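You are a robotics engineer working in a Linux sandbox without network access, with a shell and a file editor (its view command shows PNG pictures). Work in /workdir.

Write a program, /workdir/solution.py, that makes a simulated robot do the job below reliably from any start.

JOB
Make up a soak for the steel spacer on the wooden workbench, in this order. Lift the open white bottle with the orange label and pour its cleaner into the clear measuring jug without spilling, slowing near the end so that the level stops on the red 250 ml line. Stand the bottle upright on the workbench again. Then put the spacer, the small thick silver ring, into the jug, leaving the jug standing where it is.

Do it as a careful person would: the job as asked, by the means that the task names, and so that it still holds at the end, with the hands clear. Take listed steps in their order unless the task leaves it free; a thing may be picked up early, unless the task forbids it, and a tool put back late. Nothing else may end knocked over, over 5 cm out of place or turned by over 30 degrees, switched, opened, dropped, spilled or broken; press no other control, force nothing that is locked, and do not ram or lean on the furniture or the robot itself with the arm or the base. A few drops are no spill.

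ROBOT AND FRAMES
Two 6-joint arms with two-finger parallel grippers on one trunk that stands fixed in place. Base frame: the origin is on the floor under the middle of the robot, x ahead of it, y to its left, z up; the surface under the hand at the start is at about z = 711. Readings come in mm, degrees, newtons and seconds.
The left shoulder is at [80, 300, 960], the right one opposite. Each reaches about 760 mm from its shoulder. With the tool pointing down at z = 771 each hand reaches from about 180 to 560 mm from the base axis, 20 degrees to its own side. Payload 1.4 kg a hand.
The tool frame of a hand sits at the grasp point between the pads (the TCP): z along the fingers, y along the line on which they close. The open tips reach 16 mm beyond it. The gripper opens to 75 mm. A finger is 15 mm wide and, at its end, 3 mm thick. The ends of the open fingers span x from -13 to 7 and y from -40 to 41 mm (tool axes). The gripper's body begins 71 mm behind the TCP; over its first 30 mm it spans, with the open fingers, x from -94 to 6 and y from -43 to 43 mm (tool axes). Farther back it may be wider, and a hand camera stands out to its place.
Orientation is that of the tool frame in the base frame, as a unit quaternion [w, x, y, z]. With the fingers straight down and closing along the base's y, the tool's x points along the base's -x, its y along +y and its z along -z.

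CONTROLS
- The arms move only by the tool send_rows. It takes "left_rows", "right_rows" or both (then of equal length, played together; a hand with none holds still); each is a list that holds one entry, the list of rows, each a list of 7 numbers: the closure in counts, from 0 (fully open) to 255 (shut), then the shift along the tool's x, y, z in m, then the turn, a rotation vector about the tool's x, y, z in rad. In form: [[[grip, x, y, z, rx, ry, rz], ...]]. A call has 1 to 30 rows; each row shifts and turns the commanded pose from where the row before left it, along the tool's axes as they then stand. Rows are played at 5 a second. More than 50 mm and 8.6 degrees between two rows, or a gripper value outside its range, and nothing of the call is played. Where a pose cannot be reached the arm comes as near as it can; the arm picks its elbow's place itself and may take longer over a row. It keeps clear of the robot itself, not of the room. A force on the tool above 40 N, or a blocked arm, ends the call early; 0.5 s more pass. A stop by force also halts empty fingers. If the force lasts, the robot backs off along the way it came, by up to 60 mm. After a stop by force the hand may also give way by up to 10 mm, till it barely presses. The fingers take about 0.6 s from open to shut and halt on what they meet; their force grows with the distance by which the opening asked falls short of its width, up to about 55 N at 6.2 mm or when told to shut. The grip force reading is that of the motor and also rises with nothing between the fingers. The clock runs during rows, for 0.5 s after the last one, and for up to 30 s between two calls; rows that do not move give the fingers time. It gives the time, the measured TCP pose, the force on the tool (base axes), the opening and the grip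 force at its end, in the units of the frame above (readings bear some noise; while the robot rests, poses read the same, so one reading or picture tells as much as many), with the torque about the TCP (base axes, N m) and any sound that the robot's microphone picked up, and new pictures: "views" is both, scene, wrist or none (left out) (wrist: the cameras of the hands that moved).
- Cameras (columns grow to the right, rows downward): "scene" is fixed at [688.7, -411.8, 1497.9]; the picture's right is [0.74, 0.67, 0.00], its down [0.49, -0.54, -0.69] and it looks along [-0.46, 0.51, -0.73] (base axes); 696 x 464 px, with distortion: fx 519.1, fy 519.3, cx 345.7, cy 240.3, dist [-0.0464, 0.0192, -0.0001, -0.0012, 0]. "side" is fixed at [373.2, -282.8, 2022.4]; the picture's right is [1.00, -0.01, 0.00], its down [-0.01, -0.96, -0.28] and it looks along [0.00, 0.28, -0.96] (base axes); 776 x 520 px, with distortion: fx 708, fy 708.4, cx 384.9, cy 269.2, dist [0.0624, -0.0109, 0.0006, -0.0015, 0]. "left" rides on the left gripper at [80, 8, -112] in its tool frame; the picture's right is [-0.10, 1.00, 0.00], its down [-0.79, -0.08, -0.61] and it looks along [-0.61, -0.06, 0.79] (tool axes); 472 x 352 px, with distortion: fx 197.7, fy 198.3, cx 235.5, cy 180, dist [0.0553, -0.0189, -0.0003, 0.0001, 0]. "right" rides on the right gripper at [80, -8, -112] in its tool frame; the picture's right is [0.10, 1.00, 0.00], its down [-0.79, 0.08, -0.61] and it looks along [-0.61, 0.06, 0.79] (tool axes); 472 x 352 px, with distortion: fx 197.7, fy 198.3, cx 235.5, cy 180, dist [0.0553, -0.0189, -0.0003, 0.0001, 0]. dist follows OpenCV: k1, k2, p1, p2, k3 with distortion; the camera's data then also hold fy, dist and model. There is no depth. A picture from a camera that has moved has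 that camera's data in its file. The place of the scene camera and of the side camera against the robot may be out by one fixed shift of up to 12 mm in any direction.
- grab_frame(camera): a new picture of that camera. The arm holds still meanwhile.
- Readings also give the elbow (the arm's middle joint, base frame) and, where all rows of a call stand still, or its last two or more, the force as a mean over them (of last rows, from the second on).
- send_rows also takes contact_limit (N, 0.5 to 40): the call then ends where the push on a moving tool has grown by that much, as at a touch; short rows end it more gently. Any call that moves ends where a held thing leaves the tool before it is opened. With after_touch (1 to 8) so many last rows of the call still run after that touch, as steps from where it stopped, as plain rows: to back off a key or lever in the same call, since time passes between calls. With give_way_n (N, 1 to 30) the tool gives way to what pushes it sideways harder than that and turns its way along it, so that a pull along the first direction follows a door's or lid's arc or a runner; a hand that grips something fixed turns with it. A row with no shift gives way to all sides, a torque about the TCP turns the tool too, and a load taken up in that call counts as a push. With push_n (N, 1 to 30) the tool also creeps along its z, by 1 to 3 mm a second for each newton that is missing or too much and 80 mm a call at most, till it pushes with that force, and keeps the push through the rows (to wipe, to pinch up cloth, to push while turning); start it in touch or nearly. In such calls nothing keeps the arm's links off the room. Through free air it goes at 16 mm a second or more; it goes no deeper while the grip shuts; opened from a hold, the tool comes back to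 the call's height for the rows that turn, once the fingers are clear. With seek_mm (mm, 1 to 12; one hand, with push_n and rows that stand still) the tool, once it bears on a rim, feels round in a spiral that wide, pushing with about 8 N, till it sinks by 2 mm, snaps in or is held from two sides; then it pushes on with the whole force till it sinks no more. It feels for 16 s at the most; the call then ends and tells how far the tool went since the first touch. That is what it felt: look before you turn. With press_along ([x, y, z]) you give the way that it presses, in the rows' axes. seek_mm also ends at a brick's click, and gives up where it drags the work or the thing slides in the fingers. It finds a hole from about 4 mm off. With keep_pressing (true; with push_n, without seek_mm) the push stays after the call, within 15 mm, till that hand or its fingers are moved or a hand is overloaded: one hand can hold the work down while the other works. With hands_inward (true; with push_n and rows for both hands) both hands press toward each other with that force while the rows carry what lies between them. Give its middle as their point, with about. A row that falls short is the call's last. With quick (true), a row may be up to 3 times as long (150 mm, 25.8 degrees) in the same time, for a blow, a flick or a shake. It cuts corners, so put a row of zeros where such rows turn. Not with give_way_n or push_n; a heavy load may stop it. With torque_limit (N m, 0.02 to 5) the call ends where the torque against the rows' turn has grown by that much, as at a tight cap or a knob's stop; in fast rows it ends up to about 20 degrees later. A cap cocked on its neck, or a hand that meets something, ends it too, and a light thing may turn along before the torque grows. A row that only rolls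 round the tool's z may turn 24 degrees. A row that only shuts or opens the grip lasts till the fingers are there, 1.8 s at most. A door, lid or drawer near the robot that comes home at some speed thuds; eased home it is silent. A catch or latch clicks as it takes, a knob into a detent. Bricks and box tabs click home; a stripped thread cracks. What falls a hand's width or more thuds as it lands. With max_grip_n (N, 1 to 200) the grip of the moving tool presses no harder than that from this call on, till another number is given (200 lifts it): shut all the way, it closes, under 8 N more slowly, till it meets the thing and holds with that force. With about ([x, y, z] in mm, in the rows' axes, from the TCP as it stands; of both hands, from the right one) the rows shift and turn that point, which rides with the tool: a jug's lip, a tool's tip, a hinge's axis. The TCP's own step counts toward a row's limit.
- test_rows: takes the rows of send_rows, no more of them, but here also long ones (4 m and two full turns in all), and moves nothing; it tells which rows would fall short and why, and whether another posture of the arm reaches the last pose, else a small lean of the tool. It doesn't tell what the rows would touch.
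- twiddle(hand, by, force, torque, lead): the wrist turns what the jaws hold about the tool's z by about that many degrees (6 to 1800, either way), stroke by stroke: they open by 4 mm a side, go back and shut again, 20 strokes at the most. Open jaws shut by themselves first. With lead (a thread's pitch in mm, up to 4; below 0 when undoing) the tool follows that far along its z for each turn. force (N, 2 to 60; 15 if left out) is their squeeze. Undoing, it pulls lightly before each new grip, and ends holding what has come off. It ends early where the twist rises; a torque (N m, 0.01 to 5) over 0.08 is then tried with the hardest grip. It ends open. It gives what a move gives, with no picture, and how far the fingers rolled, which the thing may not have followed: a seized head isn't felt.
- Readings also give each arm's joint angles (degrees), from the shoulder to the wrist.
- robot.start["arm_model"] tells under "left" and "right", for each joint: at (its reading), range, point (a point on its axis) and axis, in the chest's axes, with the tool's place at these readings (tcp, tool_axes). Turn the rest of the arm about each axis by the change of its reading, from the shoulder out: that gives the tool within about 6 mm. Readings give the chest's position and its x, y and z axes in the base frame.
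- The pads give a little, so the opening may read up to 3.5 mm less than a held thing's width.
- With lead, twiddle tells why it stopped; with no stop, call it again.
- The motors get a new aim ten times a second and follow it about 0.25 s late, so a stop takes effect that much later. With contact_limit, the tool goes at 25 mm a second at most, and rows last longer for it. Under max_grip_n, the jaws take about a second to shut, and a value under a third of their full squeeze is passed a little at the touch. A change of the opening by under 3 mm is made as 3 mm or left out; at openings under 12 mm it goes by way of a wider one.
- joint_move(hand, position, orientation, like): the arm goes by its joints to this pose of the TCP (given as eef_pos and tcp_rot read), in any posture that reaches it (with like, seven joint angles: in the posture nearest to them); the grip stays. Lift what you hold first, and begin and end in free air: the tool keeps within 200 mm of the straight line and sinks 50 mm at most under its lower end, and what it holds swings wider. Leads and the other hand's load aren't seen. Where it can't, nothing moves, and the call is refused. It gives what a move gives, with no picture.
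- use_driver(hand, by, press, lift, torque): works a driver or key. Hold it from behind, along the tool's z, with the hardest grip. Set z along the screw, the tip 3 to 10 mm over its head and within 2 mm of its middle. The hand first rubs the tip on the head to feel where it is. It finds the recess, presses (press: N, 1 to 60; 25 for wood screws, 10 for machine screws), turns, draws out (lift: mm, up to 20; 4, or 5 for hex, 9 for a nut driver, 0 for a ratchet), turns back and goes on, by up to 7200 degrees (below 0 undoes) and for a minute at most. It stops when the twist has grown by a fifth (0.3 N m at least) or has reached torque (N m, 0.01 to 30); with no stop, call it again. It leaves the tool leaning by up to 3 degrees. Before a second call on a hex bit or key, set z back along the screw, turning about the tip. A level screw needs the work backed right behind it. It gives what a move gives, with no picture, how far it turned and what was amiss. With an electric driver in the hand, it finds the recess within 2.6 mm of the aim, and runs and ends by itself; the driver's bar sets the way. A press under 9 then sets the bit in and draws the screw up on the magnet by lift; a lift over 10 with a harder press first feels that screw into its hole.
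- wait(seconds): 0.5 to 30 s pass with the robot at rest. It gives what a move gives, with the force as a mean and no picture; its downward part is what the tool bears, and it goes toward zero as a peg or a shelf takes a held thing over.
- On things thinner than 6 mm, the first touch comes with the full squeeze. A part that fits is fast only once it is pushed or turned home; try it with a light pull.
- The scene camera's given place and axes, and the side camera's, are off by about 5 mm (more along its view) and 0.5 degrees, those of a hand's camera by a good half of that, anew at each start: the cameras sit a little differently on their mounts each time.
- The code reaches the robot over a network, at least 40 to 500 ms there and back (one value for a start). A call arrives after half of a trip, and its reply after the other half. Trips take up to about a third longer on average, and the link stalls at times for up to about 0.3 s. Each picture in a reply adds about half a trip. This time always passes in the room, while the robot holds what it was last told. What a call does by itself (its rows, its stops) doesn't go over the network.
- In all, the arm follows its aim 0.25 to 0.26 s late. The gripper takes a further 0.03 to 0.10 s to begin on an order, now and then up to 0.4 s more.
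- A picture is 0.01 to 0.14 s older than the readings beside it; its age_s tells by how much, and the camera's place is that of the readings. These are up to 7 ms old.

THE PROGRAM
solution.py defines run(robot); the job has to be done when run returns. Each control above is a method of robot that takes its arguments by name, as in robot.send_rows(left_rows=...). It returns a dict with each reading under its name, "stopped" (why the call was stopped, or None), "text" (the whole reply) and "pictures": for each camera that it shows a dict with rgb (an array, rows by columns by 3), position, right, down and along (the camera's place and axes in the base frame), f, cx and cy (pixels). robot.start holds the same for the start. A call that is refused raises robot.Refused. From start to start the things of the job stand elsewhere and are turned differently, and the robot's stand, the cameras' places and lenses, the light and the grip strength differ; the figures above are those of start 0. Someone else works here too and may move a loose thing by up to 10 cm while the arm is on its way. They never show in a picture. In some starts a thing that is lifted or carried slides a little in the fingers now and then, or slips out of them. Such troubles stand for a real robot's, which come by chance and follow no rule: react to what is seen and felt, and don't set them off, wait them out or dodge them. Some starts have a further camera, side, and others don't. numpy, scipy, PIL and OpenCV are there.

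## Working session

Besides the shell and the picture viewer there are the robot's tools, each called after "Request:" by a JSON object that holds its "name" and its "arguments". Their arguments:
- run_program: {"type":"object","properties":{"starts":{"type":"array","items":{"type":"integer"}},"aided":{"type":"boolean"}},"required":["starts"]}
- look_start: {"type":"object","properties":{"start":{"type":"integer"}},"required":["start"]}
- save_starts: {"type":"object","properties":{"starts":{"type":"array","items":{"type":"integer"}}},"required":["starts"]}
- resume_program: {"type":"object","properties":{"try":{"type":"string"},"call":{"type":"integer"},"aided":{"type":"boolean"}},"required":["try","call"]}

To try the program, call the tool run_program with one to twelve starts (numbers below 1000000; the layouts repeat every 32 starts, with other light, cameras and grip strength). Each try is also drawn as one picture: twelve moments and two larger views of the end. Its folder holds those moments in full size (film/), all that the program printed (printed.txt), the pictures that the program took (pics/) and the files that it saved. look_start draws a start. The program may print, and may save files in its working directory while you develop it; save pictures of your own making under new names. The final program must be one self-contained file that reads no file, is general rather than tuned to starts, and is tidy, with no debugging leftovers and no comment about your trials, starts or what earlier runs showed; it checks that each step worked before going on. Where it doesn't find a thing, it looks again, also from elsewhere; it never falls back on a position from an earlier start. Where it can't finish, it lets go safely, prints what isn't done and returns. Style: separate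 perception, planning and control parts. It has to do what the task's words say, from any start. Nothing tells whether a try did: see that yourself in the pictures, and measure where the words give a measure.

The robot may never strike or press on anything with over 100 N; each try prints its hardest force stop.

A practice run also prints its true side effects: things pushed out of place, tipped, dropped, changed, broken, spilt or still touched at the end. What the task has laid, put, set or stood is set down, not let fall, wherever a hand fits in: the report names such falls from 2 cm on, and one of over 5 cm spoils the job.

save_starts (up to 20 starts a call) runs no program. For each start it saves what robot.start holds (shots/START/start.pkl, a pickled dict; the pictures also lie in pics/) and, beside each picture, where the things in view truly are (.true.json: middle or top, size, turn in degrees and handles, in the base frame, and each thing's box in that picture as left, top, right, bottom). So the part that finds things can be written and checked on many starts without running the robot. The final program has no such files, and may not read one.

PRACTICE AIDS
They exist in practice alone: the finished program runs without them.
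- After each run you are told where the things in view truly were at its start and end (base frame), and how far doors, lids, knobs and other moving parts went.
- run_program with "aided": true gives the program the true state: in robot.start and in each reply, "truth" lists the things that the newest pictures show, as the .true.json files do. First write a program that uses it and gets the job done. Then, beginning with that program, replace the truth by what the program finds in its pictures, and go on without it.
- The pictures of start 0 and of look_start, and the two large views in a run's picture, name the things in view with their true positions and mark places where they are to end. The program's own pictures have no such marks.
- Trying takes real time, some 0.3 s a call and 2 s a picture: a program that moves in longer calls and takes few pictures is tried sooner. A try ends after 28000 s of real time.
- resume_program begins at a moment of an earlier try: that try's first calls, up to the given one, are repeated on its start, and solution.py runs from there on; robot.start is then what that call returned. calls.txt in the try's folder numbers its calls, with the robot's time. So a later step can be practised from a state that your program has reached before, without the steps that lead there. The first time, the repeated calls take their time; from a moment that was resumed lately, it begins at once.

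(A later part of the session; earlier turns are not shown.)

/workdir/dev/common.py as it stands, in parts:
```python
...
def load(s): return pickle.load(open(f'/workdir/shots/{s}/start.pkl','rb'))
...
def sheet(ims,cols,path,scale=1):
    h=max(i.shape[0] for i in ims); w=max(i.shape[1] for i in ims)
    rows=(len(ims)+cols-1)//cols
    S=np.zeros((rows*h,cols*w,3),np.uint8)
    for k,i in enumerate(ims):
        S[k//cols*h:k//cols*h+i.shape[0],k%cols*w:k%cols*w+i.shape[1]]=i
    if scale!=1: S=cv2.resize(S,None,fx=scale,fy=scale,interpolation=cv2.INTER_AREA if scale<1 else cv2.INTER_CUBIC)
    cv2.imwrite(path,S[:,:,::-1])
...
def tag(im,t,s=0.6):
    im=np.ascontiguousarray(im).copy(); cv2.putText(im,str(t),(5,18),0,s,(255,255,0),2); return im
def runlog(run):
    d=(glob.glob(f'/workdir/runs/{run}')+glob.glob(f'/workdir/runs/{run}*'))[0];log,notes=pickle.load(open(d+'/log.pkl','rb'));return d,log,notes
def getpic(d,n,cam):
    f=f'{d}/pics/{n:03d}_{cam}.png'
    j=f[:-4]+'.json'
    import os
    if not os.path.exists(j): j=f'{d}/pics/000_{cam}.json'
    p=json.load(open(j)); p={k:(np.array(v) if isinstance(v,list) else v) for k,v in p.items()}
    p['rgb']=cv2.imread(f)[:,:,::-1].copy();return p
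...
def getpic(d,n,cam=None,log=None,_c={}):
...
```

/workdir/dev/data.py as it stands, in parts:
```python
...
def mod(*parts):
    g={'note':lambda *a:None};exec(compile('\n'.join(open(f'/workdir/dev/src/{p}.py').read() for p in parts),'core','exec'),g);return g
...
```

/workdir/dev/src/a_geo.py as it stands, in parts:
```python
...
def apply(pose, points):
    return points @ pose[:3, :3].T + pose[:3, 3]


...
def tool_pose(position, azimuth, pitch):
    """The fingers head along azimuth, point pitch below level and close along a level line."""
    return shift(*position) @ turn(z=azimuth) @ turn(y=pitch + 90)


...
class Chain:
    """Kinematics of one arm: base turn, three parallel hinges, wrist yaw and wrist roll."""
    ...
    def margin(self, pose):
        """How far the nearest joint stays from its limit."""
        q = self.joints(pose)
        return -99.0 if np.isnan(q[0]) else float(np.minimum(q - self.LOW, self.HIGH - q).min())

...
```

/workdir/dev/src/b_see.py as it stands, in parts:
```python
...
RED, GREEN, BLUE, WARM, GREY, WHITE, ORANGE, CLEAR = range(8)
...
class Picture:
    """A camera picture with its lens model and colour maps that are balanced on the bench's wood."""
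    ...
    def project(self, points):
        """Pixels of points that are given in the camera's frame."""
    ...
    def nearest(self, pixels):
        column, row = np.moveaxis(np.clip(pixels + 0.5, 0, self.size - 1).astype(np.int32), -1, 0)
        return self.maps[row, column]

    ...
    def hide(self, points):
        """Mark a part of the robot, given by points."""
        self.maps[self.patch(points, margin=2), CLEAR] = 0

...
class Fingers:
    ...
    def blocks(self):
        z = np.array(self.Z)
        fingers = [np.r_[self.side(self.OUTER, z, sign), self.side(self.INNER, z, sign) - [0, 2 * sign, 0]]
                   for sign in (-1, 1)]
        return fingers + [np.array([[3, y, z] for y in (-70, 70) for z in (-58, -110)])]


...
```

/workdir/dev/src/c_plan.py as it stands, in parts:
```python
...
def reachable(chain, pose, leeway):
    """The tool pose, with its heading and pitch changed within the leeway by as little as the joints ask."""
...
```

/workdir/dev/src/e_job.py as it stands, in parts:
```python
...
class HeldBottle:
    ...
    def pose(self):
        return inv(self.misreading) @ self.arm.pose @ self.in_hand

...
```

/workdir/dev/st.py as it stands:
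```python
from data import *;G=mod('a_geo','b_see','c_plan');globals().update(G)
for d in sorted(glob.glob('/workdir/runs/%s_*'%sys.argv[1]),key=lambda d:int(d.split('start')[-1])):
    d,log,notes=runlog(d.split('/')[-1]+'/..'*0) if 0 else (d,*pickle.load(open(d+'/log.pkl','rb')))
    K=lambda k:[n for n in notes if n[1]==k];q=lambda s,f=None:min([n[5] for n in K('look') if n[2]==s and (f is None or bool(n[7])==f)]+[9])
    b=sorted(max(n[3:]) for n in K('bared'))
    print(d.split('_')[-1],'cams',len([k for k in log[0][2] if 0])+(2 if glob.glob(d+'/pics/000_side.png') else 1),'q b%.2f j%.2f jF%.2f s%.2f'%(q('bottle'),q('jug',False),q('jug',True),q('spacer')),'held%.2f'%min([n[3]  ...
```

Request:
{"name": "run_program", "arguments": {"starts": [30,34,100,101,102,103,104,105]}}

```text
start 30: the program ran to its end; ended at 342 s after 335 calls; force stops 0; side effects: none; picture: runs/021_start30/film.png
truly, at the start (base frame, mm): bath cleaner bottle middle [400.0, -147.0, 835.0], turned -148.0 degrees; measuring jug middle [495.0, 42.0, 783.0], turned 97.0 degrees; wooden workbench top [710.0, -87.0, 711.0], turned -90.0 degrees; thick steel spacer middle [530.0, 188.0, 720.0], turned 83.0 degrees; lid middle [550.0, -380.0, 723.0], turned -90.0 degrees; red bar bush middle [660.0, -260.0, 733.0], turned -90.0 degrees; red bar bush middle [670.0, -350.0, 733.0], turned -90.0 degrees; red test probe middle [650.0, 503.0, 722.0], turned 90.0 degrees; two-core probe lead middle [718.0, 343.0, 714.0]; long end link nut middle [650.0, 45.0, 759.0], turned -90.0 degrees; vice jaw middle [360.0, -670.0, 781.0], slid to 0.0 (shut 0.0, open 80.0); short end link nut middle [715.0, -110.0, 759.0], turned 90.0 degrees; long end link middle [650.0,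 -56.0, 742.0], turned -90.0 degrees; vice screw bar middle [285.0, -670.0, 757.0], turned to 0.0 degrees (shut 0.0, open 200.0); grease tub lid middle [780.0, -430.0, 760.0], turned -90.0 degrees; steel parts dish middle [640.0, -620.0, 732.0], turned -90.0 degrees
truly, at the end (base frame, mm): bath cleaner bottle middle [412.0, -140.0, 835.0], turned -120.0 degrees; measuring jug middle [495.0, 42.0, 783.0], turned 97.0 degrees; wooden workbench top [710.0, -87.0, 711.0], turned -90.0 degrees; thick steel spacer middle [496.0, 36.0, 724.0], turned 143.0 degrees; vice jaw middle [360.0, -670.0, 781.0], slid to 0.0 (shut 0.0, open 80.0); vice screw bar middle [285.0, -670.0, 757.0], turned to 0.0 degrees (shut 0.0, open 200.0); lid middle [550.0, -380.0, 723.0], turned -90.0 degrees
truly, parts that move: vice jaw slides from 0 (shut) to 80 (open) mm: 0 at the start, 0 to 0 on the way, 0 at the end; vice screw bar turns from 0 (shut) to 200 (open) degrees: 0 at the start, 0 to 0 on the way, 0 at the end; parts scale tare button slides from 0 (shut) to 2 (open) mm: -0 at the start, -0 to -0 on the way, -0 at the end; test supply power key slides from 0 (shut) to 2 (open) mm: -0 at the start, -0 to -0 on the way, -0 at the end; parts bath run key slides from 0 (shut) to 2 (open) mm: -0 at the start, -0 to -0 on the way, -0 at the end
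Starting the step again: a move ended early (stopped in row 6 (right hand): the held thing left the tool; the commanded pose is now the measured one).
Starting the step again: a move ended early (stopped in row 6 (right hand): the held thing left the tool; the commanded pose is now the measured one).
The jug holds 252 ml.

start 34: the program ran to its end; ended at 211 s after 244 calls; force stops 0; side effects: none; picture: runs/021_start34/film.png
truly, at the start (base frame, mm): bath cleaner bottle middle [434.0, -171.0, 835.0], turned -30.0 degrees; measuring jug middle [500.0, 44.0, 783.0], turned 96.0 degrees; wooden workbench top [660.0, -87.0, 711.0], turned -90.0 degrees; thick steel spacer middle [368.0, 201.0, 720.0], turned -40.0 degrees; lid middle [500.0, -380.0, 723.0], turned -90.0 degrees; red bar bush middle [610.0, -260.0, 733.0], turned -90.0 degrees; red bar bush middle [620.0, -350.0, 733.0], turned -90.0 degrees; two-core probe lead middle [668.0, 343.0, 714.0]; red test probe middle [600.0, 503.0, 722.0], turned 90.0 degrees; long end link nut middle [600.0, 45.0, 759.0], turned -90.0 degrees; short end link nut middle [665.0, -110.0, 759.0], turned 90.0 degrees; long end link middle [600.0, -56.0, 742.0], turned -90.0 degrees; grease tub lid middle [730.0, -430.0, 760.0], turned -90.0 degrees; grease tub middle [730.0, -430.0, 736.0], turned -90.0 degrees; vice jaw middle [310.0, -670.0, 781.0], slid to 0.0 (shut 0.0, open 80.0); short end link middle [665.0, -34.0, 742.0], turned 90.0 degrees
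truly, at the end (base frame, mm): bath cleaner bottle middle [442.0, -172.0, 835.0], turned 57.0 degrees; measuring jug middle [500.0, 44.0, 783.0], turned 96.0 degrees; wooden workbench top [660.0, -87.0, 711.0], turned -90.0 degrees; thick steel spacer middle [498.0, 31.0, 724.0], turned -36.0 degrees; vice jaw middle [310.0, -670.0, 781.0], slid to 0.0 (shut 0.0, open 80.0); lid middle [500.0, -380.0, 723.0], turned -90.0 degrees; vice screw bar middle [235.0, -670.0, 757.0], turned to 0.0 degrees (shut 0.0, open 200.0); red test probe middle [600.0, 503.0, 722.0], turned 90.0 degrees; red bar bush middle [620.0, -350.0, 733.0], turned -90.0 degrees; red bar bush middle [610.0, -260.0, 733.0], turned -90.0 degrees
truly, parts that move: vice jaw slides from 0 (shut) to 80 (open) mm: 0 at the start, 0 to 0 on the way, 0 at the end; test supply power key slides from 0 (shut) to 2 (open) mm: -0 at the start, -0 to -0 on the way, -0 at the end; parts scale tare button slides from 0 (shut) to 2 (open) mm: -0 at the start, -0 to -0 on the way, -0 at the end; vice screw bar turns from 0 (shut) to 200 (open) degrees: 0 at the start, 0 to 0 on the way, 0 at the end; parts bath run key slides from 0 (shut) to 2 (open) mm: -0 at the start, -0 to -0 on the way, -0 at the end
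The jug holds 246 ml.

start 100: the program ran to its end; ended at 221 s after 235 calls; force stops 0; side effects: none; picture: runs/021_start100/film.png
truly, at the start (base frame, mm): bath cleaner bottle middle [407.0, -195.0, 835.0], turned -136.0 degrees; measuring jug middle [462.0, 96.0, 783.0], turned -68.0 degrees; wooden workbench top [660.0, -87.0, 711.0], turned -90.0 degrees; thick steel spacer middle [481.0, 318.0, 720.0], turned -97.0 degrees; lid middle [500.0, -380.0, 723.0], turned -90.0 degrees; red bar bush middle [610.0, -260.0, 733.0], turned -90.0 degrees; red bar bush middle [620.0, -350.0, 733.0], turned -90.0 degrees; two-core probe lead middle [668.0, 343.0, 714.0]; red test probe middle [600.0, 503.0, 722.0], turned 90.0 degrees; long end link nut middle [600.0, 45.0, 759.0], turned -90.0 degrees; short end link nut middle [665.0, -110.0, 759.0], turned 90.0 degrees; long end link middle [600.0, -56.0, 742.0], turned -90.0 degrees; grease tub lid middle [730.0, -430.0, 760.0], turned -90.0 degrees; grease tub middle [730.0, -430.0, 736.0], turned -90.0 degrees; vice jaw middle [310.0, -670.0, 781.0], slid to 0.0 (shut 0.0, open 80.0); short end link middle [665.0, -34.0, 742.0], turned 90.0 degrees
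truly, at the end (base frame, mm): bath cleaner bottle middle [411.0, -193.0, 835.0], turned -134.0 degrees; measuring jug middle [462.0, 96.0, 783.0], turned -68.0 degrees; wooden workbench top [660.0, -87.0, 711.0], turned -90.0 degrees; thick steel spacer middle [469.0, 108.0, 724.0], turned -127.0 degrees; vice jaw middle [310.0, -670.0, 781.0], slid to 0.0 (shut 0.0, open 80.0); lid middle [500.0, -380.0, 723.0], turned -90.0 degrees; vice screw bar middle [235.0, -670.0, 757.0], turned to 0.0 degrees (shut 0.0, open 200.0); red test probe middle [600.0, 503.0, 722.0], turned 90.0 degrees; red bar bush middle [620.0, -350.0, 733.0], turned -90.0 degrees; red bar bush middle [610.0, -260.0, 733.0], turned -90.0 degrees
truly, parts that move: vice jaw slides from 0 (shut) to 80 (open) mm: 0 at the start, 0 to 0 on the way, 0 at the end; vice screw bar turns from 0 (shut) to 200 (open) degrees: 0 at the start, 0 to 0 on the way, 0 at the end; test supply power key slides from 0 (shut) to 2 (open) mm: -0 at the start, -0 to -0 on the way, -0 at the end; parts scale tare button slides from 0 (shut) to 2 (open) mm: -0 at the start, -0 to -0 on the way, -0 at the end; parts bath run key slides from 0 (shut) to 2 (open) mm: -0 at the start, -0 to -0 on the way, -0 at the end
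The jug holds 250 ml.

start 101: the program ran to its end; ended at 159 s after 76 calls; force stops 0; side effects: none; picture: runs/021_start101/film.png
truly, at the start (base frame, mm): bath cleaner bottle middle [471.0, -285.0, 835.0], turned 173.0 degrees; measuring jug middle [505.0, 28.0, 783.0], turned 148.0 degrees; wooden workbench top [710.0, -87.0, 711.0], turned -90.0 degrees; thick steel spacer middle [466.0, 252.0, 720.0], turned -171.0 degrees; lid middle [550.0, -380.0, 723.0], turned -90.0 degrees; red test probe middle [650.0, 503.0, 722.0], turned 90.0 degrees; two-core probe lead middle [718.0, 343.0, 714.0]; long end link nut middle [650.0, 45.0, 759.0], turned -90.0 degrees; red bar bush middle [660.0, -260.0, 733.0], turned -90.0 degrees; red bar bush middle [670.0, -350.0, 733.0], turned -90.0 degrees; test supply power key middle [805.0, 424.0, 738.0], slid to -0.0 (shut 0.0, open 2.0)
truly, at the end (base frame, mm): bath cleaner bottle middle [471.0, -285.0, 835.0], turned 173.0 degrees; measuring jug middle [505.0, 28.0, 783.0], turned 148.0 degrees; wooden workbench top [710.0, -87.0, 711.0], turned -90.0 degrees; thick steel spacer middle [466.0, 252.0, 720.0], turned -171.0 degrees; vice jaw middle [360.0, -670.0, 781.0], slid to 0.0 (shut 0.0, open 80.0); lid middle [550.0, -380.0, 723.0], turned -90.0 degrees
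truly, parts that move: test supply power key slides from 0 (shut) to 2 (open) mm: -0 at the start, -0 to -0 on the way, -0 at the end; vice jaw slides from 0 (shut) to 80 (open) mm: 0 at the start, 0 to 0 on the way, 0 at the end
Starting the step again: the bottle was moved.
Starting the step again: the bottle was moved.
Starting the step again: the bottle was moved.
Starting the step again: the bottle was moved.
Starting the step again: the bottle was moved.
Starting the step again: the bottle was moved.
Starting the step again: the bottle was moved.
Starting the step again: the bottle was moved.
Starting the step again: the bottle was moved.
Starting the step again: the bottle was moved.
Starting the step again: the bottle was moved.
Starting the step again: the bottle was moved.
Not done: pour the cleaner up to the 250 ml line; stand the bottle on the bench; put the spacer into the jug.

start 102: the program ran to its end; ended at 279 s after 206 calls; force stops 0; side effects: none; picture: runs/021_start102/film.png
truly, at the start (base frame, mm): bath cleaner bottle middle [456.0, -252.0, 835.0], turned -130.0 degrees; measuring jug middle [520.0, 43.0, 783.0], turned 70.0 degrees; wooden workbench top [710.0, -37.0, 711.0], turned -90.0 degrees; thick steel spacer middle [573.0, 332.0, 720.0], turned 80.0 degrees; lid middle [550.0, -330.0, 723.0], turned -90.0 degrees; vice jaw middle [360.0, -620.0, 781.0], slid to 0.0 (shut 0.0, open 80.0); vice screw bar middle [285.0, -620.0, 757.0], turned to 0.0 degrees (shut 0.0, open 200.0); long end link nut middle [650.0, 95.0, 759.0], turned -90.0 degrees; two-core probe lead middle [718.0, 393.0, 714.0]; red test probe middle [650.0, 553.0, 722.0], turned 90.0 degrees; red bar bush middle [670.0, -300.0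, 733.0], turned -90.0 degrees; red bar bush middle [660.0, -210.0, 733.0], turned -90.0 degrees; long end link middle [650.0, -6.0, 742.0], turned -90.0 degrees
truly, at the end (base frame, mm): bath cleaner bottle middle [464.0, -253.0, 835.0], turned -128.0 degrees; measuring jug middle [520.0, 43.0, 783.0], turned 70.0 degrees; wooden workbench top [710.0, -37.0, 711.0], turned -90.0 degrees; thick steel spacer middle [523.0, 27.0, 724.0], turned 47.0 degrees; vice jaw middle [360.0, -620.0, 781.0], slid to 0.0 (shut 0.0, open 80.0); vice screw bar middle [285.0, -620.0, 757.0], turned to 0.0 degrees (shut 0.0, open 200.0); lid middle [550.0, -330.0, 723.0], turned -90.0 degrees
truly, parts that move: vice jaw slides from 0 (shut) to 80 (open) mm: 0 at the start, 0 to 0 on the way, 0 at the end; vice screw bar turns from 0 (shut) to 200 (open) degrees: 0 at the start, 0 to 0 on the way, 0 at the end; parts scale tare button slides from 0 (shut) to 2 (open) mm: -0 at the start, -0 to -0 on the way, -0 at the end; parts bath run key slides from 0 (shut) to 2 (open) mm: -0 at the start, -0 to -0 on the way, -0 at the end; test supply power key slides from 0 (shut) to 2 (open) mm: -0 at the start, -0 to -0 on the way, -0 at the end
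The jug holds 251 ml.

start 103: the program ran to its end; ended at 233 s after 236 calls; force stops 0; side effects: none; picture: runs/021_start103/film.png
truly, at the start (base frame, mm): bath cleaner bottle middle [414.0, -273.0, 835.0], turned 147.0 degrees; measuring jug middle [435.0, 44.0, 783.0], turned -105.0 degrees; wooden workbench top [660.0, -87.0, 711.0], turned -90.0 degrees; thick steel spacer middle [393.0, 198.0, 720.0], turned -124.0 degrees; lid middle [500.0, -380.0, 723.0], turned -90.0 degrees; red bar bush middle [610.0, -260.0, 733.0], turned -90.0 degrees; red bar bush middle [620.0, -350.0, 733.0], turned -90.0 degrees; short end link nut middle [665.0, -110.0, 759.0], turned 90.0 degrees; grease tub lid middle [730.0, -430.0, 760.0], turned -90.0 degrees; grease tub middle [730.0, -430.0, 736.0], turned -90.0 degrees; long end link middle [600.0, -56.0, 742.0], turned -90.0 degrees; two-core probe lead middle [668.0, 343.0, 714.0]; red test probe middle [600.0, 503.0, 722.0], turned 90.0 degrees; short end link middle [665.0, -34.0, 742.0], turned 90.0 degrees; parts bath run key middle [789.0, -178.0, 741.0], slid to -0.0 (shut 0.0, open 2.0); long end link nut middle [600.0, 45.0, 759.0], turned -90.0 degrees
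truly, at the end (base frame, mm): bath cleaner bottle middle [432.0, -264.0, 835.0], turned -142.0 degrees; measuring jug middle [436.0, 44.0, 783.0], turned -107.0 degrees; wooden workbench top [660.0, -87.0, 711.0], turned -90.0 degrees; thick steel spacer middle [437.0, 57.0, 724.0], turned -90.0 degrees; vice jaw middle [310.0, -670.0, 781.0], slid to 0.0 (shut 0.0, open 80.0); lid middle [500.0, -380.0, 723.0], turned -90.0 degrees; vice screw bar middle [235.0, -670.0, 757.0], turned to 0.0 degrees (shut 0.0, open 200.0); red test probe middle [600.0, 503.0, 722.0], turned 90.0 degrees; red bar bush middle [620.0, -350.0, 733.0], turned -90.0 degrees; red bar bush middle [610.0, -260.0, 733.0], turned -90.0 degrees
truly, parts that move: parts bath run key slides from 0 (shut) to 2 (open) mm: -0 at the start, -0 to -0 on the way, -0 at the end; vice jaw slides from 0 (shut) to 80 (open) mm: 0 at the start, 0 to 0 on the way, 0 at the end; vice screw bar turns from 0 (shut) to 200 (open) degrees: 0 at the start, 0 to 0 on the way, 0 at the end; test supply power key slides from 0 (shut) to 2 (open) mm: -0 at the start, -0 to -0 on the way, -0 at the end; parts scale tare button slides from 0 (shut) to 2 (open) mm: -0 at the start, -0 to -0 on the way, -0 at the end
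The jug holds 243 ml.

start 104: the program ran to its end; ended at 162 s after 125 calls; force stops 0; side effects: none; picture: runs/021_start104/film.png
truly, at the start (base frame, mm): bath cleaner bottle middle [461.0, -157.0, 835.0], turned 138.0 degrees; measuring jug middle [526.0, 91.0, 783.0], turned 70.0 degrees; wooden workbench top [710.0, -87.0, 711.0], turned -90.0 degrees; thick steel spacer middle [426.0, 237.0, 720.0], turned 23.0 degrees; lid middle [550.0, -380.0, 723.0], turned -90.0 degrees; red bar bush middle [660.0, -260.0, 733.0], turned -90.0 degrees; red bar bush middle [670.0, -350.0, 733.0], turned -90.0 degrees; red test probe middle [650.0, 503.0, 722.0], turned 90.0 degrees; two-core probe lead middle [718.0, 343.0, 714.0]; long end link nut middle [650.0, 45.0, 759.0], turned -90.0 degrees; vice jaw middle [360.0, -670.0, 781.0], slid to 0.0 (shut 0.0, open 80.0); short end link nut middle [715.0, -110.0, 759.0], turned 90.0 degrees; long end link middle [650.0, -56.0, 742.0], turned -90.0 degrees; vice screw bar middle [285.0, -670.0, 757.0], turned to 0.0 degrees (shut 0.0, open 200.0); grease tub lid middle [780.0, -430.0, 760.0], turned -90.0 degrees; steel parts dish middle [640.0, -620.0, 732.0], turned -90.0 degrees
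truly, at the end (base frame, mm): bath cleaner bottle middle [474.0, -158.0, 835.0], turned 59.0 degrees; measuring jug middle [526.0, 91.0, 783.0], turned 70.0 degrees; wooden workbench top [710.0, -87.0, 711.0], turned -90.0 degrees; thick steel spacer middle [426.0, 237.0, 720.0], turned 23.0 degrees; vice jaw middle [360.0, -670.0, 781.0], slid to 0.0 (shut 0.0, open 80.0); vice screw bar middle [285.0, -670.0, 757.0], turned to 0.0 degrees (shut 0.0, open 200.0); lid middle [550.0, -380.0, 723.0], turned -90.0 degrees
truly, parts that move: vice jaw slides from 0 (shut) to 80 (open) mm: 0 at the start, 0 to 0 on the way, 0 at the end; vice screw bar turns from 0 (shut) to 200 (open) degrees: 0 at the start, 0 to 0 on the way, 0 at the end; parts bath run key slides from 0 (shut) to 2 (open) mm: -0 at the start, -0 to -0 on the way, -0 at the end; parts scale tare button slides from 0 (shut) to 2 (open) mm: -0 at the start, -0 to -0 on the way, -0 at the end; test supply power key slides from 0 (shut) to 2 (open) mm: -0 at the start, -0 to -0 on the way, -0 at the end
Starting the step again: the jug was moved.
Starting the step again: the jug was moved.
Starting the step again: the jug was moved.
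Starting the step again: the jug was moved.
Starting the step again: the jug was moved.
Starting the step again: the jug was moved.
Starting the step again: the jug was moved.
Starting the step again: the jug was moved.
Starting the step again: the jug was moved.
Starting the step again: the jug was moved.
Starting the step again: the jug was moved.
Starting the step again: the jug was moved.
Not done: pour the cleaner up to the 250 ml line; stand the bottle on the bench; put the spacer into the jug.

start 105: the program ran to its end; ended at 231 s after 211 calls; force stops 0; side effects: none; picture: runs/021_start105/film.png
truly, at the start (base frame, mm): bath cleaner bottle middle [337.0, -278.0, 835.0], turned -116.0 degrees; measuring jug middle [460.0, 33.0, 783.0], turned -21.0 degrees; wooden workbench top [660.0, -137.0, 711.0], turned -90.0 degrees; thick steel spacer middle [403.0, 172.0, 720.0], turned 21.0 degrees; lid middle [500.0, -430.0, 723.0], turned -90.0 degrees; red bar bush middle [610.0, -310.0, 733.0], turned -90.0 degrees; red bar bush middle [620.0, -400.0, 733.0], turned -90.0 degrees; red test probe middle [600.0, 453.0, 722.0], turned 90.0 degrees; two-core probe lead middle [668.0, 293.0, 714.0]; short end link nut middle [665.0, -160.0, 759.0], turned 90.0 degrees; long end link middle [600.0, -106.0, 742.0], turned -90.0 degrees; short end link middle [665.0, -84.0, 742.0], turned 90.0 degrees; long end link nut middle [600.0, -5.0, 759.0], turned -90.0 degrees; test supply power key middle [755.0, 374.0, 738.0], slid to -0.0 (shut 0.0, open 2.0); grease tub lid middle [730.0, -480.0, 760.0], turned -90.0 degrees; grease tub middle [730.0, -480.0, 736.0], turned -90.0 degrees
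truly, at the end (base frame, mm): bath cleaner bottle middle [349.0, -281.0, 835.0], turned -131.0 degrees; measuring jug middle [460.0, 33.0, 783.0], turned -21.0 degrees; wooden workbench top [660.0, -137.0, 711.0], turned -90.0 degrees; thick steel spacer middle [437.0, 44.0, 724.0], turned 48.0 degrees; lid middle [500.0, -430.0, 723.0], turned -90.0 degrees; vice jaw middle [310.0, -720.0, 781.0], slid to 0.0 (shut 0.0, open 80.0); vice screw bar middle [235.0, -720.0, 757.0], turned to 0.0 degrees (shut 0.0, open 200.0); red bar bush middle [620.0, -400.0, 733.0], turned -90.0 degrees; red test probe middle [600.0, 453.0, 722.0], turned 90.0 degrees; red bar bush middle [610.0, -310.0, 733.0], turned -90.0 degrees
truly, parts that move: test supply power key slides from 0 (shut) to 2 (open) mm: -0 at the start, -0 to -0 on the way, -0 at the end; vice jaw slides from 0 (shut) to 80 (open) mm: 0 at the start, 0 to 0 on the way, 0 at the end; vice screw bar turns from 0 (shut) to 200 (open) degrees: 0 at the start, 0 to 0 on the way, 0 at the end; parts scale tare button slides from 0 (shut) to 2 (open) mm: -0 at the start, -0 to -0 on the way, -0 at the end; parts bath run key slides from 0 (shut) to 2 (open) mm: -0 at the start, -0 to -0 on the way, -0 at the end
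The jug holds 245 ml.
```

```bash
cd /workdir/dev; export OMP_NUM_THREADS=1; cat common.py data.py; python tl.py 021_start101,021_start104 pour,gauge | cut -c1-2500; ls ../runs/021_start101/pics | head -30
```

```text
import pickle, json, glob, numpy as np, cv2
def load(s): return pickle.load(open(f'/workdir/shots/{s}/start.pkl','rb'))
def truth(s):
    T={}
    for f in sorted(glob.glob(f'/workdir/shots/{s}/pics/*.true.json')):
        for t in json.load(open(f))['things']:
            T.setdefault(t['name'],t)
    return T
def sheet(ims,cols,path,scale=1):
    h=max(i.shape[0] for i in ims); w=max(i.shape[1] for i in ims)
    rows=(len(ims)+cols-1)//cols
    S=np.zeros((rows*h,cols*w,3),np.uint8)
    for k,i in enumerate(ims):
        S[k//cols*h:k//cols*h+i.shape[0],k%cols*w:k%cols*w+i.shape[1]]=i
    if scale!=1: S=cv2.resize(S,None,fx=scale,fy=scale,interpolation=cv2.INTER_AREA if scale<1 else cv2.INTER_CUBIC)
    cv2.imwrite(path,S[:,:,::-1])
def pics(run,cam):
    out=[]
    for f in sorted(glob.glob(f'/workdir/runs/{run}*/pics/*_{cam}.png')):
        d=json.load(open(f[:-4]+'.json')); d={k:(np.array(v) if isinstance(v,list) else v) for k,v in d.items()}
        d['rgb']=cv2.imread(f)[:,:,::-1].copy(); d['file']=f; d['n']=int(f.split('/')[-1].split('_')[0]); out.append(d)
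    return out
def tag(im,t,s=0.6):
    im=np.ascontiguousarray(im).copy(); cv2.putText(im,str(t),(5,18),0,s,(255,255,0),2); return im
def runlog(run):
    d=(glob.glob(f'/workdir/runs/{run}')+glob.glob(f'/workdir/runs/{run}*'))[0];log,notes=pickle.load(open(d+'/log.pkl','rb'));return d,log,notes
def getpic(d,n,cam):
    f=f'{d}/pics/{n:03d}_{cam}.png'
    j=f[:-4]+'.json'
    import os
    if not os.path.exists(j): j=f'{d}/pics/000_{cam}.json'
    p=json.load(open(j)); p={k:(np.array(v) if isinstance(v,list) else v) for k,v in p.items()}
    p['rgb']=cv2.imread(f)[:,:,::-1].copy();return p
def truth_at(log,n):
    T={}
    for l in log[:n+1]:
        for t in l[2].get('truth') or []: T[t['name']]=t
    return T
def reading_at(log,n):
    return [l[2] for l in log[:n+1] if 'left_eef_pos' in l[2]][-1]
def getpic(d,n,cam=None,log=None,_c={}):
    if d not in _c:
        log=pickle.load(open(d+'/log.pkl','rb'))[0]
        fs=[f for f in sorted(glob.glob(d+'/pics/*.png'),key=lambda f:int(f.split('/')[-1].split('_')[0])) if not f.split('/')[-1].startswith('000')]
        _c[d]=dict(zip([i for i,l in enumerate(log) if l[0]=='grab_frame'],fs))
    f=_c[d][n] if n else f'{d}/pics/000_{cam}.png'
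    p=json.load(open(f[:-4]+'.json')); p={k:(np.array(v) if isinstance(v,list) else v) for k,v in p.items()}
    p['rgb']=cv2.imread(f)[:,:,::-1].copy();p['cam']=f.split('_')[-1][:-4];return p
from common import *
import sys
def mod(*parts):
    g={'note':lambda *a:None};exec(compile('\n'.join(open(f'/workdir/dev/src/{p}.py').read() for p in parts),'core','exec'),g);return g
np.set_printoptions(precision=1,suppress=True,linewidth=220)
def poses(T):
    from kin import mk,rz
    b=T['bath cleaner bottle'];j=T['measuring jug'];y=np.radians(j['yaw']);s=T['thick steel spacer']
    return dict(bottle=mk([*b['centre'][:2],711],rz(b['yaw'])),jug=mk([j['centre'][0]-15*np.cos(y),j['centre'][1]-15*np.sin(y),711],rz(j['yaw'])),spacer=mk([*s['centre'][:2],711],np.eye(3)))
COL=dict(white=(0,255,0),label=(0,255,255),hole=(255,0,255),grey=(0,0,255),face=(0,255,0),shade=(0,255,255),glass=(0,255,0),dark=(0,255,0),pool=(255,255,0),waterline=(0,255,0),surface=(255,0,0))
def draw(p,shape,seen,scale=3,size=(360,360),flip=False,im=None):
    if im is None: im=cv2.resize(p.rgb,None,fx=scale,fy=scale,interpolation=cv2.INTER_CUBIC)
    e=shape.edges(np.linalg.inv(seen)[:3,3]);u,n=p.outline(e,seen);u=(u+.5)*scale-.5
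    for a,k in zip(u,e.kind): cv2.circle(im,(int(round(a[0]*8)),int(round(a[1]*8))),7,COL.get(k,(255,255,255)),-1,shift=3)
    if size: im=cv2.getRectSubPix(im,size,tuple(map(float,np.clip((u.min(0)+u.max(0))/2,0,[im.shape[1],im.shape[0]]))))
    return im[::-1,::-1].copy() if flip else im
def masked(G,data,cam,reading,fix=None):
    from kin import pose
    p=G['Picture'](data,cam in('side','scene'))
    if fix is not None: p.pose=p.pose@fix
    for h in('left','right'):
        T=pose(reading,h);w=reading[h+'_grip_width']
        if h==cam:
            for b in G['Fingers'](w).blocks(): p.hide(G['apply'](T,b),3)
        else:
            for b in G['Chain'](h).blocks(T,w): p.hide(b)
    return p
def tcp(rd,side):
    from scipy.spatial.transform import Rotation
    w,x,y,z=rd[side+'_tcp_rot'];T=np.eye(4);T[:3,3]=rd[side+'_eef_pos'];T[:3,:3]=Rotation.from_quat([x,y,z,w]).as_matrix();return T
def mpic(G,d,log,n,pose=None,sh=None):
    raw=getpic(d,n);cam=raw['cam']
    if sh is not None: raw['rgb']=np.roll(raw['rgb'],sh,(0,1))
    p=G['Picture'](raw,cam in('side','scene'));rd=reading_at(log,n);p.cam=cam
    if pose is not None: p.pose=pose
    for side in('left','right'):
        T=tcp(rd,side);o=rd[side+'_grip_width']
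        for b in [G['apply'](T,b) for b in G['Fingers'](o).blocks()] if side==cam else G['Chain'](side).blocks(T,o): p.hide(b)
    return p
== 021_start101
6 find jug [528, 19, 0] 0 find bottle [481, -286, 173] 0 plan -6.8 47.6 | 9 bared bottle 0.00 0.31 trouble the bottle was moved | 12 find jug [528, 19, 0] 0 find bottle [481, -286, 173] 0 plan -6.7 47.5 | 15 bared bottle 0.00 0.29 trouble the bottle was moved | 18 find jug [528, 19, 0] 0 find bottle [481, -286, 173] 0 plan -6.8 47.6 | 21 bared bottle 0.00 0.29 trouble the bottle was moved | 24 find jug [529, 19, 0] 0 find bottle [481, -286, 173] 0 plan -6.8 47.6 | 27 bared bottle 0.00 0.29 trouble the bottle was moved | 30 find jug [528, 19, 0] 0 find bottle [481, -286, 173] 0 plan -6.8 47.6 | 33 bared bottle 0.00 0.33 trouble the bottle was moved | 36 find jug [528, 19, 0] 0 find bottle [481, -286, 173] 0 plan -6.9 47.7 | 39 bared bottle 0.00 0.31 trouble the bottle was moved | 42 find jug [528, 19, 0] 0 find bottle [481, -286, 173] 0 plan -6.8 47.7 | 45 bared bottle 0.00 0.30 trouble the bottle was moved | 48 find jug [528, 19, 0] 0 find bottle [481, -286, 173] 0 plan -6.8 47.6 | 51 bared bottle 0.00 0.25 trouble the bottle was moved | 54 find jug [528, 19, 0] 0 find bottle [481, -286, 173] 0 plan -6.8 47.6 | 57 bared bottle 0.00 0.31 trouble the bottle was moved | 60 find jug [528, 19, 0] 0 find bottle [481, -287, 173] 0 plan -6.7 47.5 | 63 bared bottle 0.00 0.25 trouble the bottle was moved | 66 find jug [528, 18, 0] 0 find bottle [481, -286, 173] 0 plan -6.8 47.6 | 69 bared bottle 0.00 0.33 trouble the bottle was moved | 72 find jug [527, 19, 0] 0 find bottle [481, -286, 173] 0 plan -6.8 47.6 | 75 bared bottle 0.00 0.32 trouble the bottle was moved | 
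== 021_start104
6 find jug [523, 84, 0] 0 find bottle [460, -151, 138] 0 plan 138.6 -79.3 | 9 bared bottle 0.00 0.00 | 10 b q0.65 t1 [468,-154,713] | 13 bared bottle 0.00 0.00 | 14 b q0.67 t1 [467,-153,713] | 19 bared bottle 0.00 0.00 | 20 neck 36.3 | 27 find jug [521, 84, 0] 0 find bottle [472, -154, -120] 0 plan 59.6 0.00 | 30 bared bottle 0.00 0.00 | 31 b q0.59 t2 [478,-161,712] | 34 bared bottle 0.00 0.00 | 35 b q0.49 t2 [475,-163,711] | 40 bared bottle 0.00 0.00 | 41 b q0.49 t2 [474,-160,712] | 44 bared bottle 0.00 0.00 | 45 b q0.40 t2 [474,-160,713] | 48 bared bottle 0.00 0.00 | 49 body 59.7 | 51 find jug [521, 83, 0] 0 | 54 bared jug 0.00 0.54 trouble the jug was moved | 57 find jug [521, 83, 0] 0 | 60 bared jug 0.00 0.55 trouble the jug was moved | 63 find jug [521, 83, 0] 0 | 66 bared jug 0.00 0.55 trouble the jug was moved | 69 find jug [521, 83, 0] 0 | 72 bared jug 0.00 0.55 trouble the jug was moved | 75 find jug [521, 83, 0] 0 | 78 bared jug 0.00 0.55 trouble the jug was moved | 81 find jug [521, 83, 0] 0 | 84 bared jug 0.00 0.54 trouble the jug was moved | 87 find jug [521, 83, 0] 0 | 90 bared jug 0.00 0.54 trouble the jug was moved | 93 find jug [521, 83, 0] 0 | 96 bared jug 0.00 0.54 trouble the jug was moved | 99 find jug [521, 83, 0] 0 | 102 bared jug 0.00 0.53 trouble the jug was moved | 105 find jug [521, 83, 0] 0 | 108 bared jug 0.00 0.55 trouble the jug was moved | 111 find jug [521, 84, 0] 0 | 114 bared jug 0.00 0.54 trouble the jug was moved | 117 find jug [522, 82, 0] 0 | 120 bared jug 0.00 0.55 trouble the jug was moved | 
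000_left.json
000_left.png
000_right.json
000_right.png
000_scene.json
000_scene.png
000_side.json
000_side.png
004_left.json
004_left.png
005_right.json
005_right.png
006_side.json
006_side.png
007_scene.json
007_scene.png
010_side.json
010_side.png
011_scene.json
011_scene.png
013_side.json
013_side.png
014_scene.json
014_scene.png
017_side.json
017_side.png
018_scene.json
018_scene.png
020_side.json
020_side.png
```

```bash
cd /workdir/dev; export OMP_NUM_THREADS=1; cat > t37.py <<'E'
from data import *;G=mod('a_geo','b_see','c_plan');globals().update(G)
ims=[]
for run,ns in (('021_start101',(6,9)),('021_start104',(51,54))):
    d,log,notes=runlog(run)
    for n in ns:
        p=getpic(d,n); ims.append(tag(p['rgb'],f'{run} {n} {p["cam"]}'))
sheet(ims,2,'/workdir/v/a.png')
E
python t37.py
```

```text
(no output)
```

View /workdir/v/a.png

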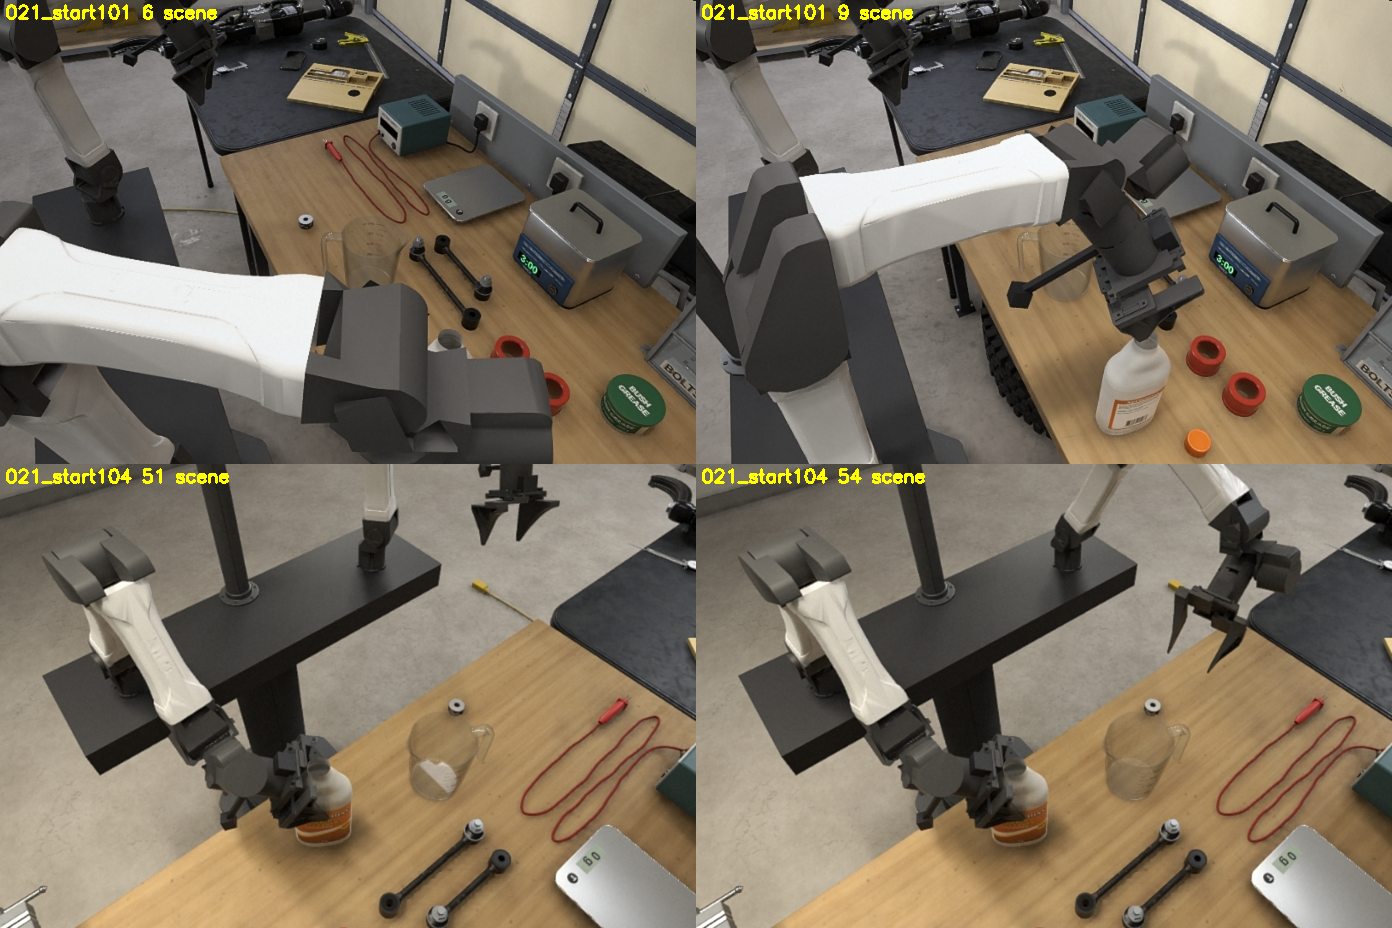

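```bash
cd /workdir/dev; export OMP_NUM_THREADS=1; cat > t38.py <<'E'
from data import *;G=mod('a_geo','b_see','c_plan');globals().update(G)
import os
S={}
for f in glob.glob('/workdir/shots/*/pics/000_scene.json')+glob.glob('/workdir/runs/*/pics/000_scene.json'):
    s=f.split('/')[-3];s=int(s.split('start')[-1]) 
    if 'resume' in f: continue
    S[s]=f
area=np.array([[x,y,z] for x in range(350,560,30) for y in range(-300,360,30) for z in (720,800,900) if z==720 or (y<-100) or (z==800 and y<130)],float)
R=Chain('right');L=Chain('left')
def cam(f):
    p=json.load(open(f));p={k:(np.array(v) if isinstance(v,list) else v) for k,v in p.items()};p['rgb']=cv2.imread(f[:-4]+'png')[:,:,::-1];return Picture(p,True)
C=[(310,420,1021,25,62),(310,420,1021,0,62),(250,300,1021,0,62),(200,440,1021,-10,62),(230,480,1021,-30,62),(260,230,1021,20,62),(150,520,1000,-50,62),(280,300,1100,0,50)]
def cand(ch,c):
    side=np.sign(ch.base[1]);return reachable(ch,tool_pose([c[0],side*c[1],c[2]],-side*c[3],c[4]),100)
print([round(R.margin(cand(R,c))) for c in C])
for s in sorted(S):
    p=cam(S[s]);side=os.path.exists(S[s].replace('scene','side'))
    px=p.project(apply(inv(p.pose),area));o=[]
    for c in C:
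        p.maps[...,CLEAR]=1
        for b in R.blocks(cand(R,c),75): p.hide(b)
        o.append(int(100*(1-p.nearest(px)[:,CLEAR].mean())))
    if o[0]>5 or not side: print(s,p.pose[:3,3].astype(int),side,o)
print(len(S))
E
python t38.py
```

```text
[11, 20, 15, 10, 20, 18, 23, 13]
5 [ 138 -489 1522] True [56, 62, 40, 1, 9, 41, 0, 74]
18 [ 234 -549 1534] True [40, 37, 4, 0, 0, 8, 0, 20]
23 [-111 -507 1890] True [28, 31, 38, 11, 11, 39, 0, 58]
101 [ 188 -551 1490] True [85, 86, 21, 0, 2, 25, 0, 47]
61
```

```bash
cd /workdir/dev; export OMP_NUM_THREADS=1; python tl.py 018_start20,018_start24,021_start103 | cut -c1-2600; python st.py 021
```

```text
== 018_start20
0 B[439,-302,835,-8,0] J[465,-13,783,33,0] S[334,126,720,-167,0] | 6 find jug [459, -28, 0] 0 find bottle [447, -310, 172] 0 plan -7.2 48.6 | 10 b q0.76 t2 [437,-312,710] | 16 b q0.69 t2 [435,-309,710] | 22 neck 36.0 | 23 B[438,-298,835,40,0] | 29 find jug [459, -28, 0] 0 find bottle [445, -306, -139] 0 plan 40.0 0.00 | 33 b q0.61 t3 [423,-300,699] | 39 b q0.45 t3 [428,-299,697] | 44 b q0.39 t3 [435,-299,698] | 49 b q0.49 t3 [434,-299,696] | 55 body 59.2 | 57 find jug [458, -28, 0] 0 | 64 j q0.35 t4 [447,-30,716] | 70 j q0.37 t5 [447,-28,716] | 71 B[437,-298,842,40,0] | 73 weight 4.9 | 77 held q0.60 corr[9, 2, -14] 3° err[6, -7, -1] -0° | 81 held q0.63 corr[-1, 2, 0] 0° err[6, -7, 0] 0° | 99 held q0.65 corr[0, 0, -2] 0° err[6, -6, -1] -1° | 102 held q0.64 corr[0, 0, 0] 0° err[6, -6, 0] -1° | 129 held q0.55 corr[1, 0, -3] 2° err[7, -5, 0] -0° | 179 volume 242.9 | 198 volume 257.3 | 203 held q0.50 corr[-1, -3, -4] 6° err[3, -12, -2] -1° | 206 held q0.52 corr[4, 1, 1] 7° err[6, -7, -1] -0° | 209 B[439,-297,844,40,0] d6.3 | 210 B[439,-297,838,40,0] d5.7 | 211 B[441,-298,835,41,1] d3.1 | 212 B[444,-297,835,41,1] d0.4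 | 214 B[446,-297,835,41,0] | 219 find bottle [452, -306, -138] 0 | 221 find jug [462, -28, 0] 0 ring 0.01 0.01 find spacer [341, 118, 0] 0 | 225 s q0.58 t2 [328,118,709] | 230 s q0.50 t2 [329,121,708] | 236 s q0.47 t3 [331,124,710] | 241 spacer 33.1 | 242 S[326,130,763,-167,1] | 243 S[462,-25,915,-174,10] | 246 j q0.39 t1 [446,-32,709] | 247 S[450,-30,871,-175,11] | 248 S[452,-31,872,-175,11] | 249 S[453,-32,876,-175,10] | 252 j q0.30 t1 [447,-29,710] | 253 S[449,-27,812,-176,11] | 254 S[449,-30,811,-176,11] | 255 S[452,-32,813,-176,10] | 259 S[451,-31,724,-175,0] | 263 ring 0.49 0.40 | 
== 018_start24
0 B[392,-244,835,156,0] J[500,-26,783,-15,0] S[557,91,720,96,0] | 6 find jug [500, -23, 0] 0 find bottle [406, -245, 156] 0 plan -23.1 79.1 | 10 b q0.73 t4 [406,-224,714] | 14 b q0.64 t4 [405,-229,713] | 20 neck 36.4 | 21 B[391,-232,835,-134,0] | 27 find jug [500, -23, 0] 0 find bottle [405, -233, -133] 0 plan 46.5 0.00 | 31 b q0.63 t4 [383,-219,718] | 37 b q0.48 t3 [384,-229,716] | 42 b q0.48 t3 [383,-230,717] | 46 b q0.44 t4 [382,-229,712] | 52 body 59.0 | 54 find jug [500, -23, 0] 0 | 61 j q0.32 t4 [495,-32,703] | 67 j q0.36 t4 [496,-33,706] | 68 B[386,-231,839,-135,2] | 70 weight 6.7 | 74 held q0.51 corr[5, -6, -3] 2° err[13, 0, 0] 1° | 93 held q0.54 corr[0, 1, 0] 4° err[14, 0, 0] -0° | 119 held q0.53 corr[0, 1, 0] 3° err[14, 0, 0] -0° | 161 volume 246.9 | 166 held q0.50 corr[3, -2, 0] 6° err[14, -2, 0] 1° | 170 held q0.56 corr[-1, 0, -1] 7° err[13, -1, 0] -0° | 173 d6.3 | 174 B[394,-227,841,-133,1] d5.8 | 175 B[394,-227,836,-133,1] d6.0 | 176 B[399,-226,836,-133,2] d0.1 | 178 B[403,-225,835,-133,0] | 183 find bottle [417, -226, 48] 0 | 185 find jug [501, -21, 0] 0 ring 0.01 0.03 find spacer [570, 91, 0] 0 | 189 s q0.74 t2 [562,85,706] | 195 s q0.71 t3 [561,83,707] |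 201 s q0.71 t3 [559,80,708] | 207 S[560,91,720,96,0] spacer 32.8 | 208 S[555,92,755,96,1] | 209 S[496,-12,909,153,20] | 212 j q0.38 t1 [497,-23,709] | 213 S[491,-16,867,153,22] | 214 S[492,-18,870,153,21] | 215 S[495,-20,873,153,21] | 218 j q0.29 t1 [496,-26,710] | 219 S[489,-18,807,152,22] | 220 S[491,-20,806,152,21] | 221 S[490,-19,802,152,21] | 224 S[489,-18,799,152,22] | 225 S[479,-12,724,152,0] | 229 ring 0.46 0.58 | 
== 021_start103
6 find jug [447, 52, 0] 0 find bottle [425, -280, 148] 0 plan -31.9 77.9 | 10 b q0.71 t2 [415,-277,713] | 14 b q0.65 t2 [415,-276,713] | 20 neck 36.1 | 27 find jug [447, 52, 0] 0 find bottle [429, -276, -138] 0 plan 41.1 0.00 | 31 b q0.67 t3 [431,-275,713] | 37 b q0.54 t3 [425,-275,712] | 43 b q0.55 t3 [425,-277,712] | 49 b q0.49 t3 [424,-276,710] | 54 body 59.5 | 56 find jug [447, 51, 0] 0 | 63 j q0.28 t2 [438,57,713] | 69 j q0.34 t3 [439,59,713] | 72 weight 5.3 | 76 held q0.51 | 80 held q0.49 | 98 held q0.51 | 123 held q0.52 | 126 held q0.50 | 174 volume 243.1 | 179 held q0.31 | 183 held q0.33 | 186 d6.1 | 187 d4.8 | 188 d0.5 | 195 find bottle [442, -271, 38] 0 | 197 find jug [450, 49, 0] 0 find spacer [402, 189, 0] 0 | 201 s q0.65 t2 [398,197,714] | 206 s q0.67 t2 [395,197,714] | 210 s q0.66 t3 [393,195,714] | 214 spacer 33.1 | 219 j q0.31 t1 [451,37,715] | 225 j q0.30 t1 [448,36,717] | 236 ring 0.44 0.17 | 
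start30 cams 2 q b0.37 j0.30 jF0.32 s0.66 held0.41 g0.49 bared ['0.00', '0.01'] drift 2/0.96 unsure [] ring ['0.41'] turns 1 t3
start34 cams 2 q b0.39 j0.24 jF0.29 s0.44 held0.39 g0.54 bared ['0.00', '0.00'] drift 0/0.96 unsure [('jug', 1)] ring ['0.51'] turns 1 t2
start100 cams 2 q b0.44 j0.29 jF0.37 s0.56 held0.49 g0.51 bared ['0.00', '0.00'] drift 3/0.97 unsure [('jug', 1)] ring ['0.48'] turns 0 t5Traceback (most recent call last):
  File "/workdir/dev/st.py", line 6, in <module>
    print(d.split('_')[-1],'cams',len([k for k in log[0][2] if 0])+(2 if glob.glob(d+'/pics/000_side.png') else 1),'q b%.2f j%.2f jF%.2f s%.2f'%(q('bottle'),q('jug',False),q('jug',True),q('spacer')),'held%.2f'%min([n[3] for n in K('held')]+[9]),'g%.2f'%np.median([n[5] for n in K('gauge')]+[0]),'bared',['%.2f'%x for x in b[-2:]],'drift %.0f/%.2f'%(max([n[2] for n in K('drift')]+[0]),min([n[3] for n in K('drift')]+[1])),'unsure',[(n[2],n[5]) for n in K('find') if n[5]],'ring',['%.2f'%max(n[2:]) for n in K('ring')],'turns',len(K('neck')),'t%.0f'%max([tilt_of(n[4]) for n in K('look')]))
                                                                                                                                                                                                                                                                                                                                                                                                                                                                                                                                                                     ~~~^^^^^^^^^^^^^^^^^^^^^^^^^^^^^^^^^^^^
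ValueError: max() iterable argument is empty
```

```bash
cd /workdir/dev; export OMP_NUM_THREADS=1; cat > t39.py <<'E'
from data import *;G=mod('a_geo','b_see','c_plan');globals().update(G)
run=sys.argv[1];d,log,notes=runlog(run)
jug=[n for n in notes if n[1]=='find' and n[2]=='jug'][0][3]
ims=[];a=int(sys.argv[2])
for i,l in enumerate(log):
    if i>=a and l[0]=='send_rows': print(i,np.array(l[2]['left_eef_pos']),np.array(l[2]['left_contact_force']),l[2]['left_grip_width'])
    if l[0]=='grab_frame' and (i>=a or i<7):
        p=getpic(d,i)
        if p['cam'] in('side','scene'):
            P=Picture(p,True);c=P.project(apply(inv(P.pose),jug[:3,3]+[0,0,110]))
            ims.append((p['cam'],tag(cv2.resize(cv2.getRectSubPix(p['rgb'],(130,130),tuple(map(float,c))),None,fx=2.2,fy=2.2,interpolation=cv2.INTER_CUBIC),i)))
ims=[i for c in('side','scene') for k,i in ims if k==c]
sheet(ims,len(ims)//2,'/workdir/v/a.png')
E
python t39.py 021_start103 215
```

```text
215 [385.5 195.4 776.3] [ 0.1  1.1 -5.7] 33.1
216 [450.1  50.  925.2] [-7.4  6.2 -4.1] 33.1
220 [447.1  34.9 888.4] [ 4.8 -2.7  0.2] 33.1
221 [448.3  36.1 889.1] [-3.1  0.6 -4.3] 33.1
222 [453.   31.1 896.7] [ 3.5 -1.5 -1.3] 33.1
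226 [445.9  34.4 828.2] [-0.3 -0.5  0.4] 33.1
227 [447.2  33.4 829.6] [-3.4  2.4  0.3] 33.1
228 [450.6  32.4 831.9] [-4.4  3.2 -1.5] 33.1
231 [449.7  32.6 831.5] [ 0.1 -1.2  0.2] 33.1
232 [449.3  33.1 831.9] [-3.6  2.6  1. ] 40.1
233 [450.4  31.7 894.6] [-0.7  0.1 -2.6] 40.1
234 [ 309.1  419.4 1017.4] [-1.8 -2.  -2.2] 75.0
```

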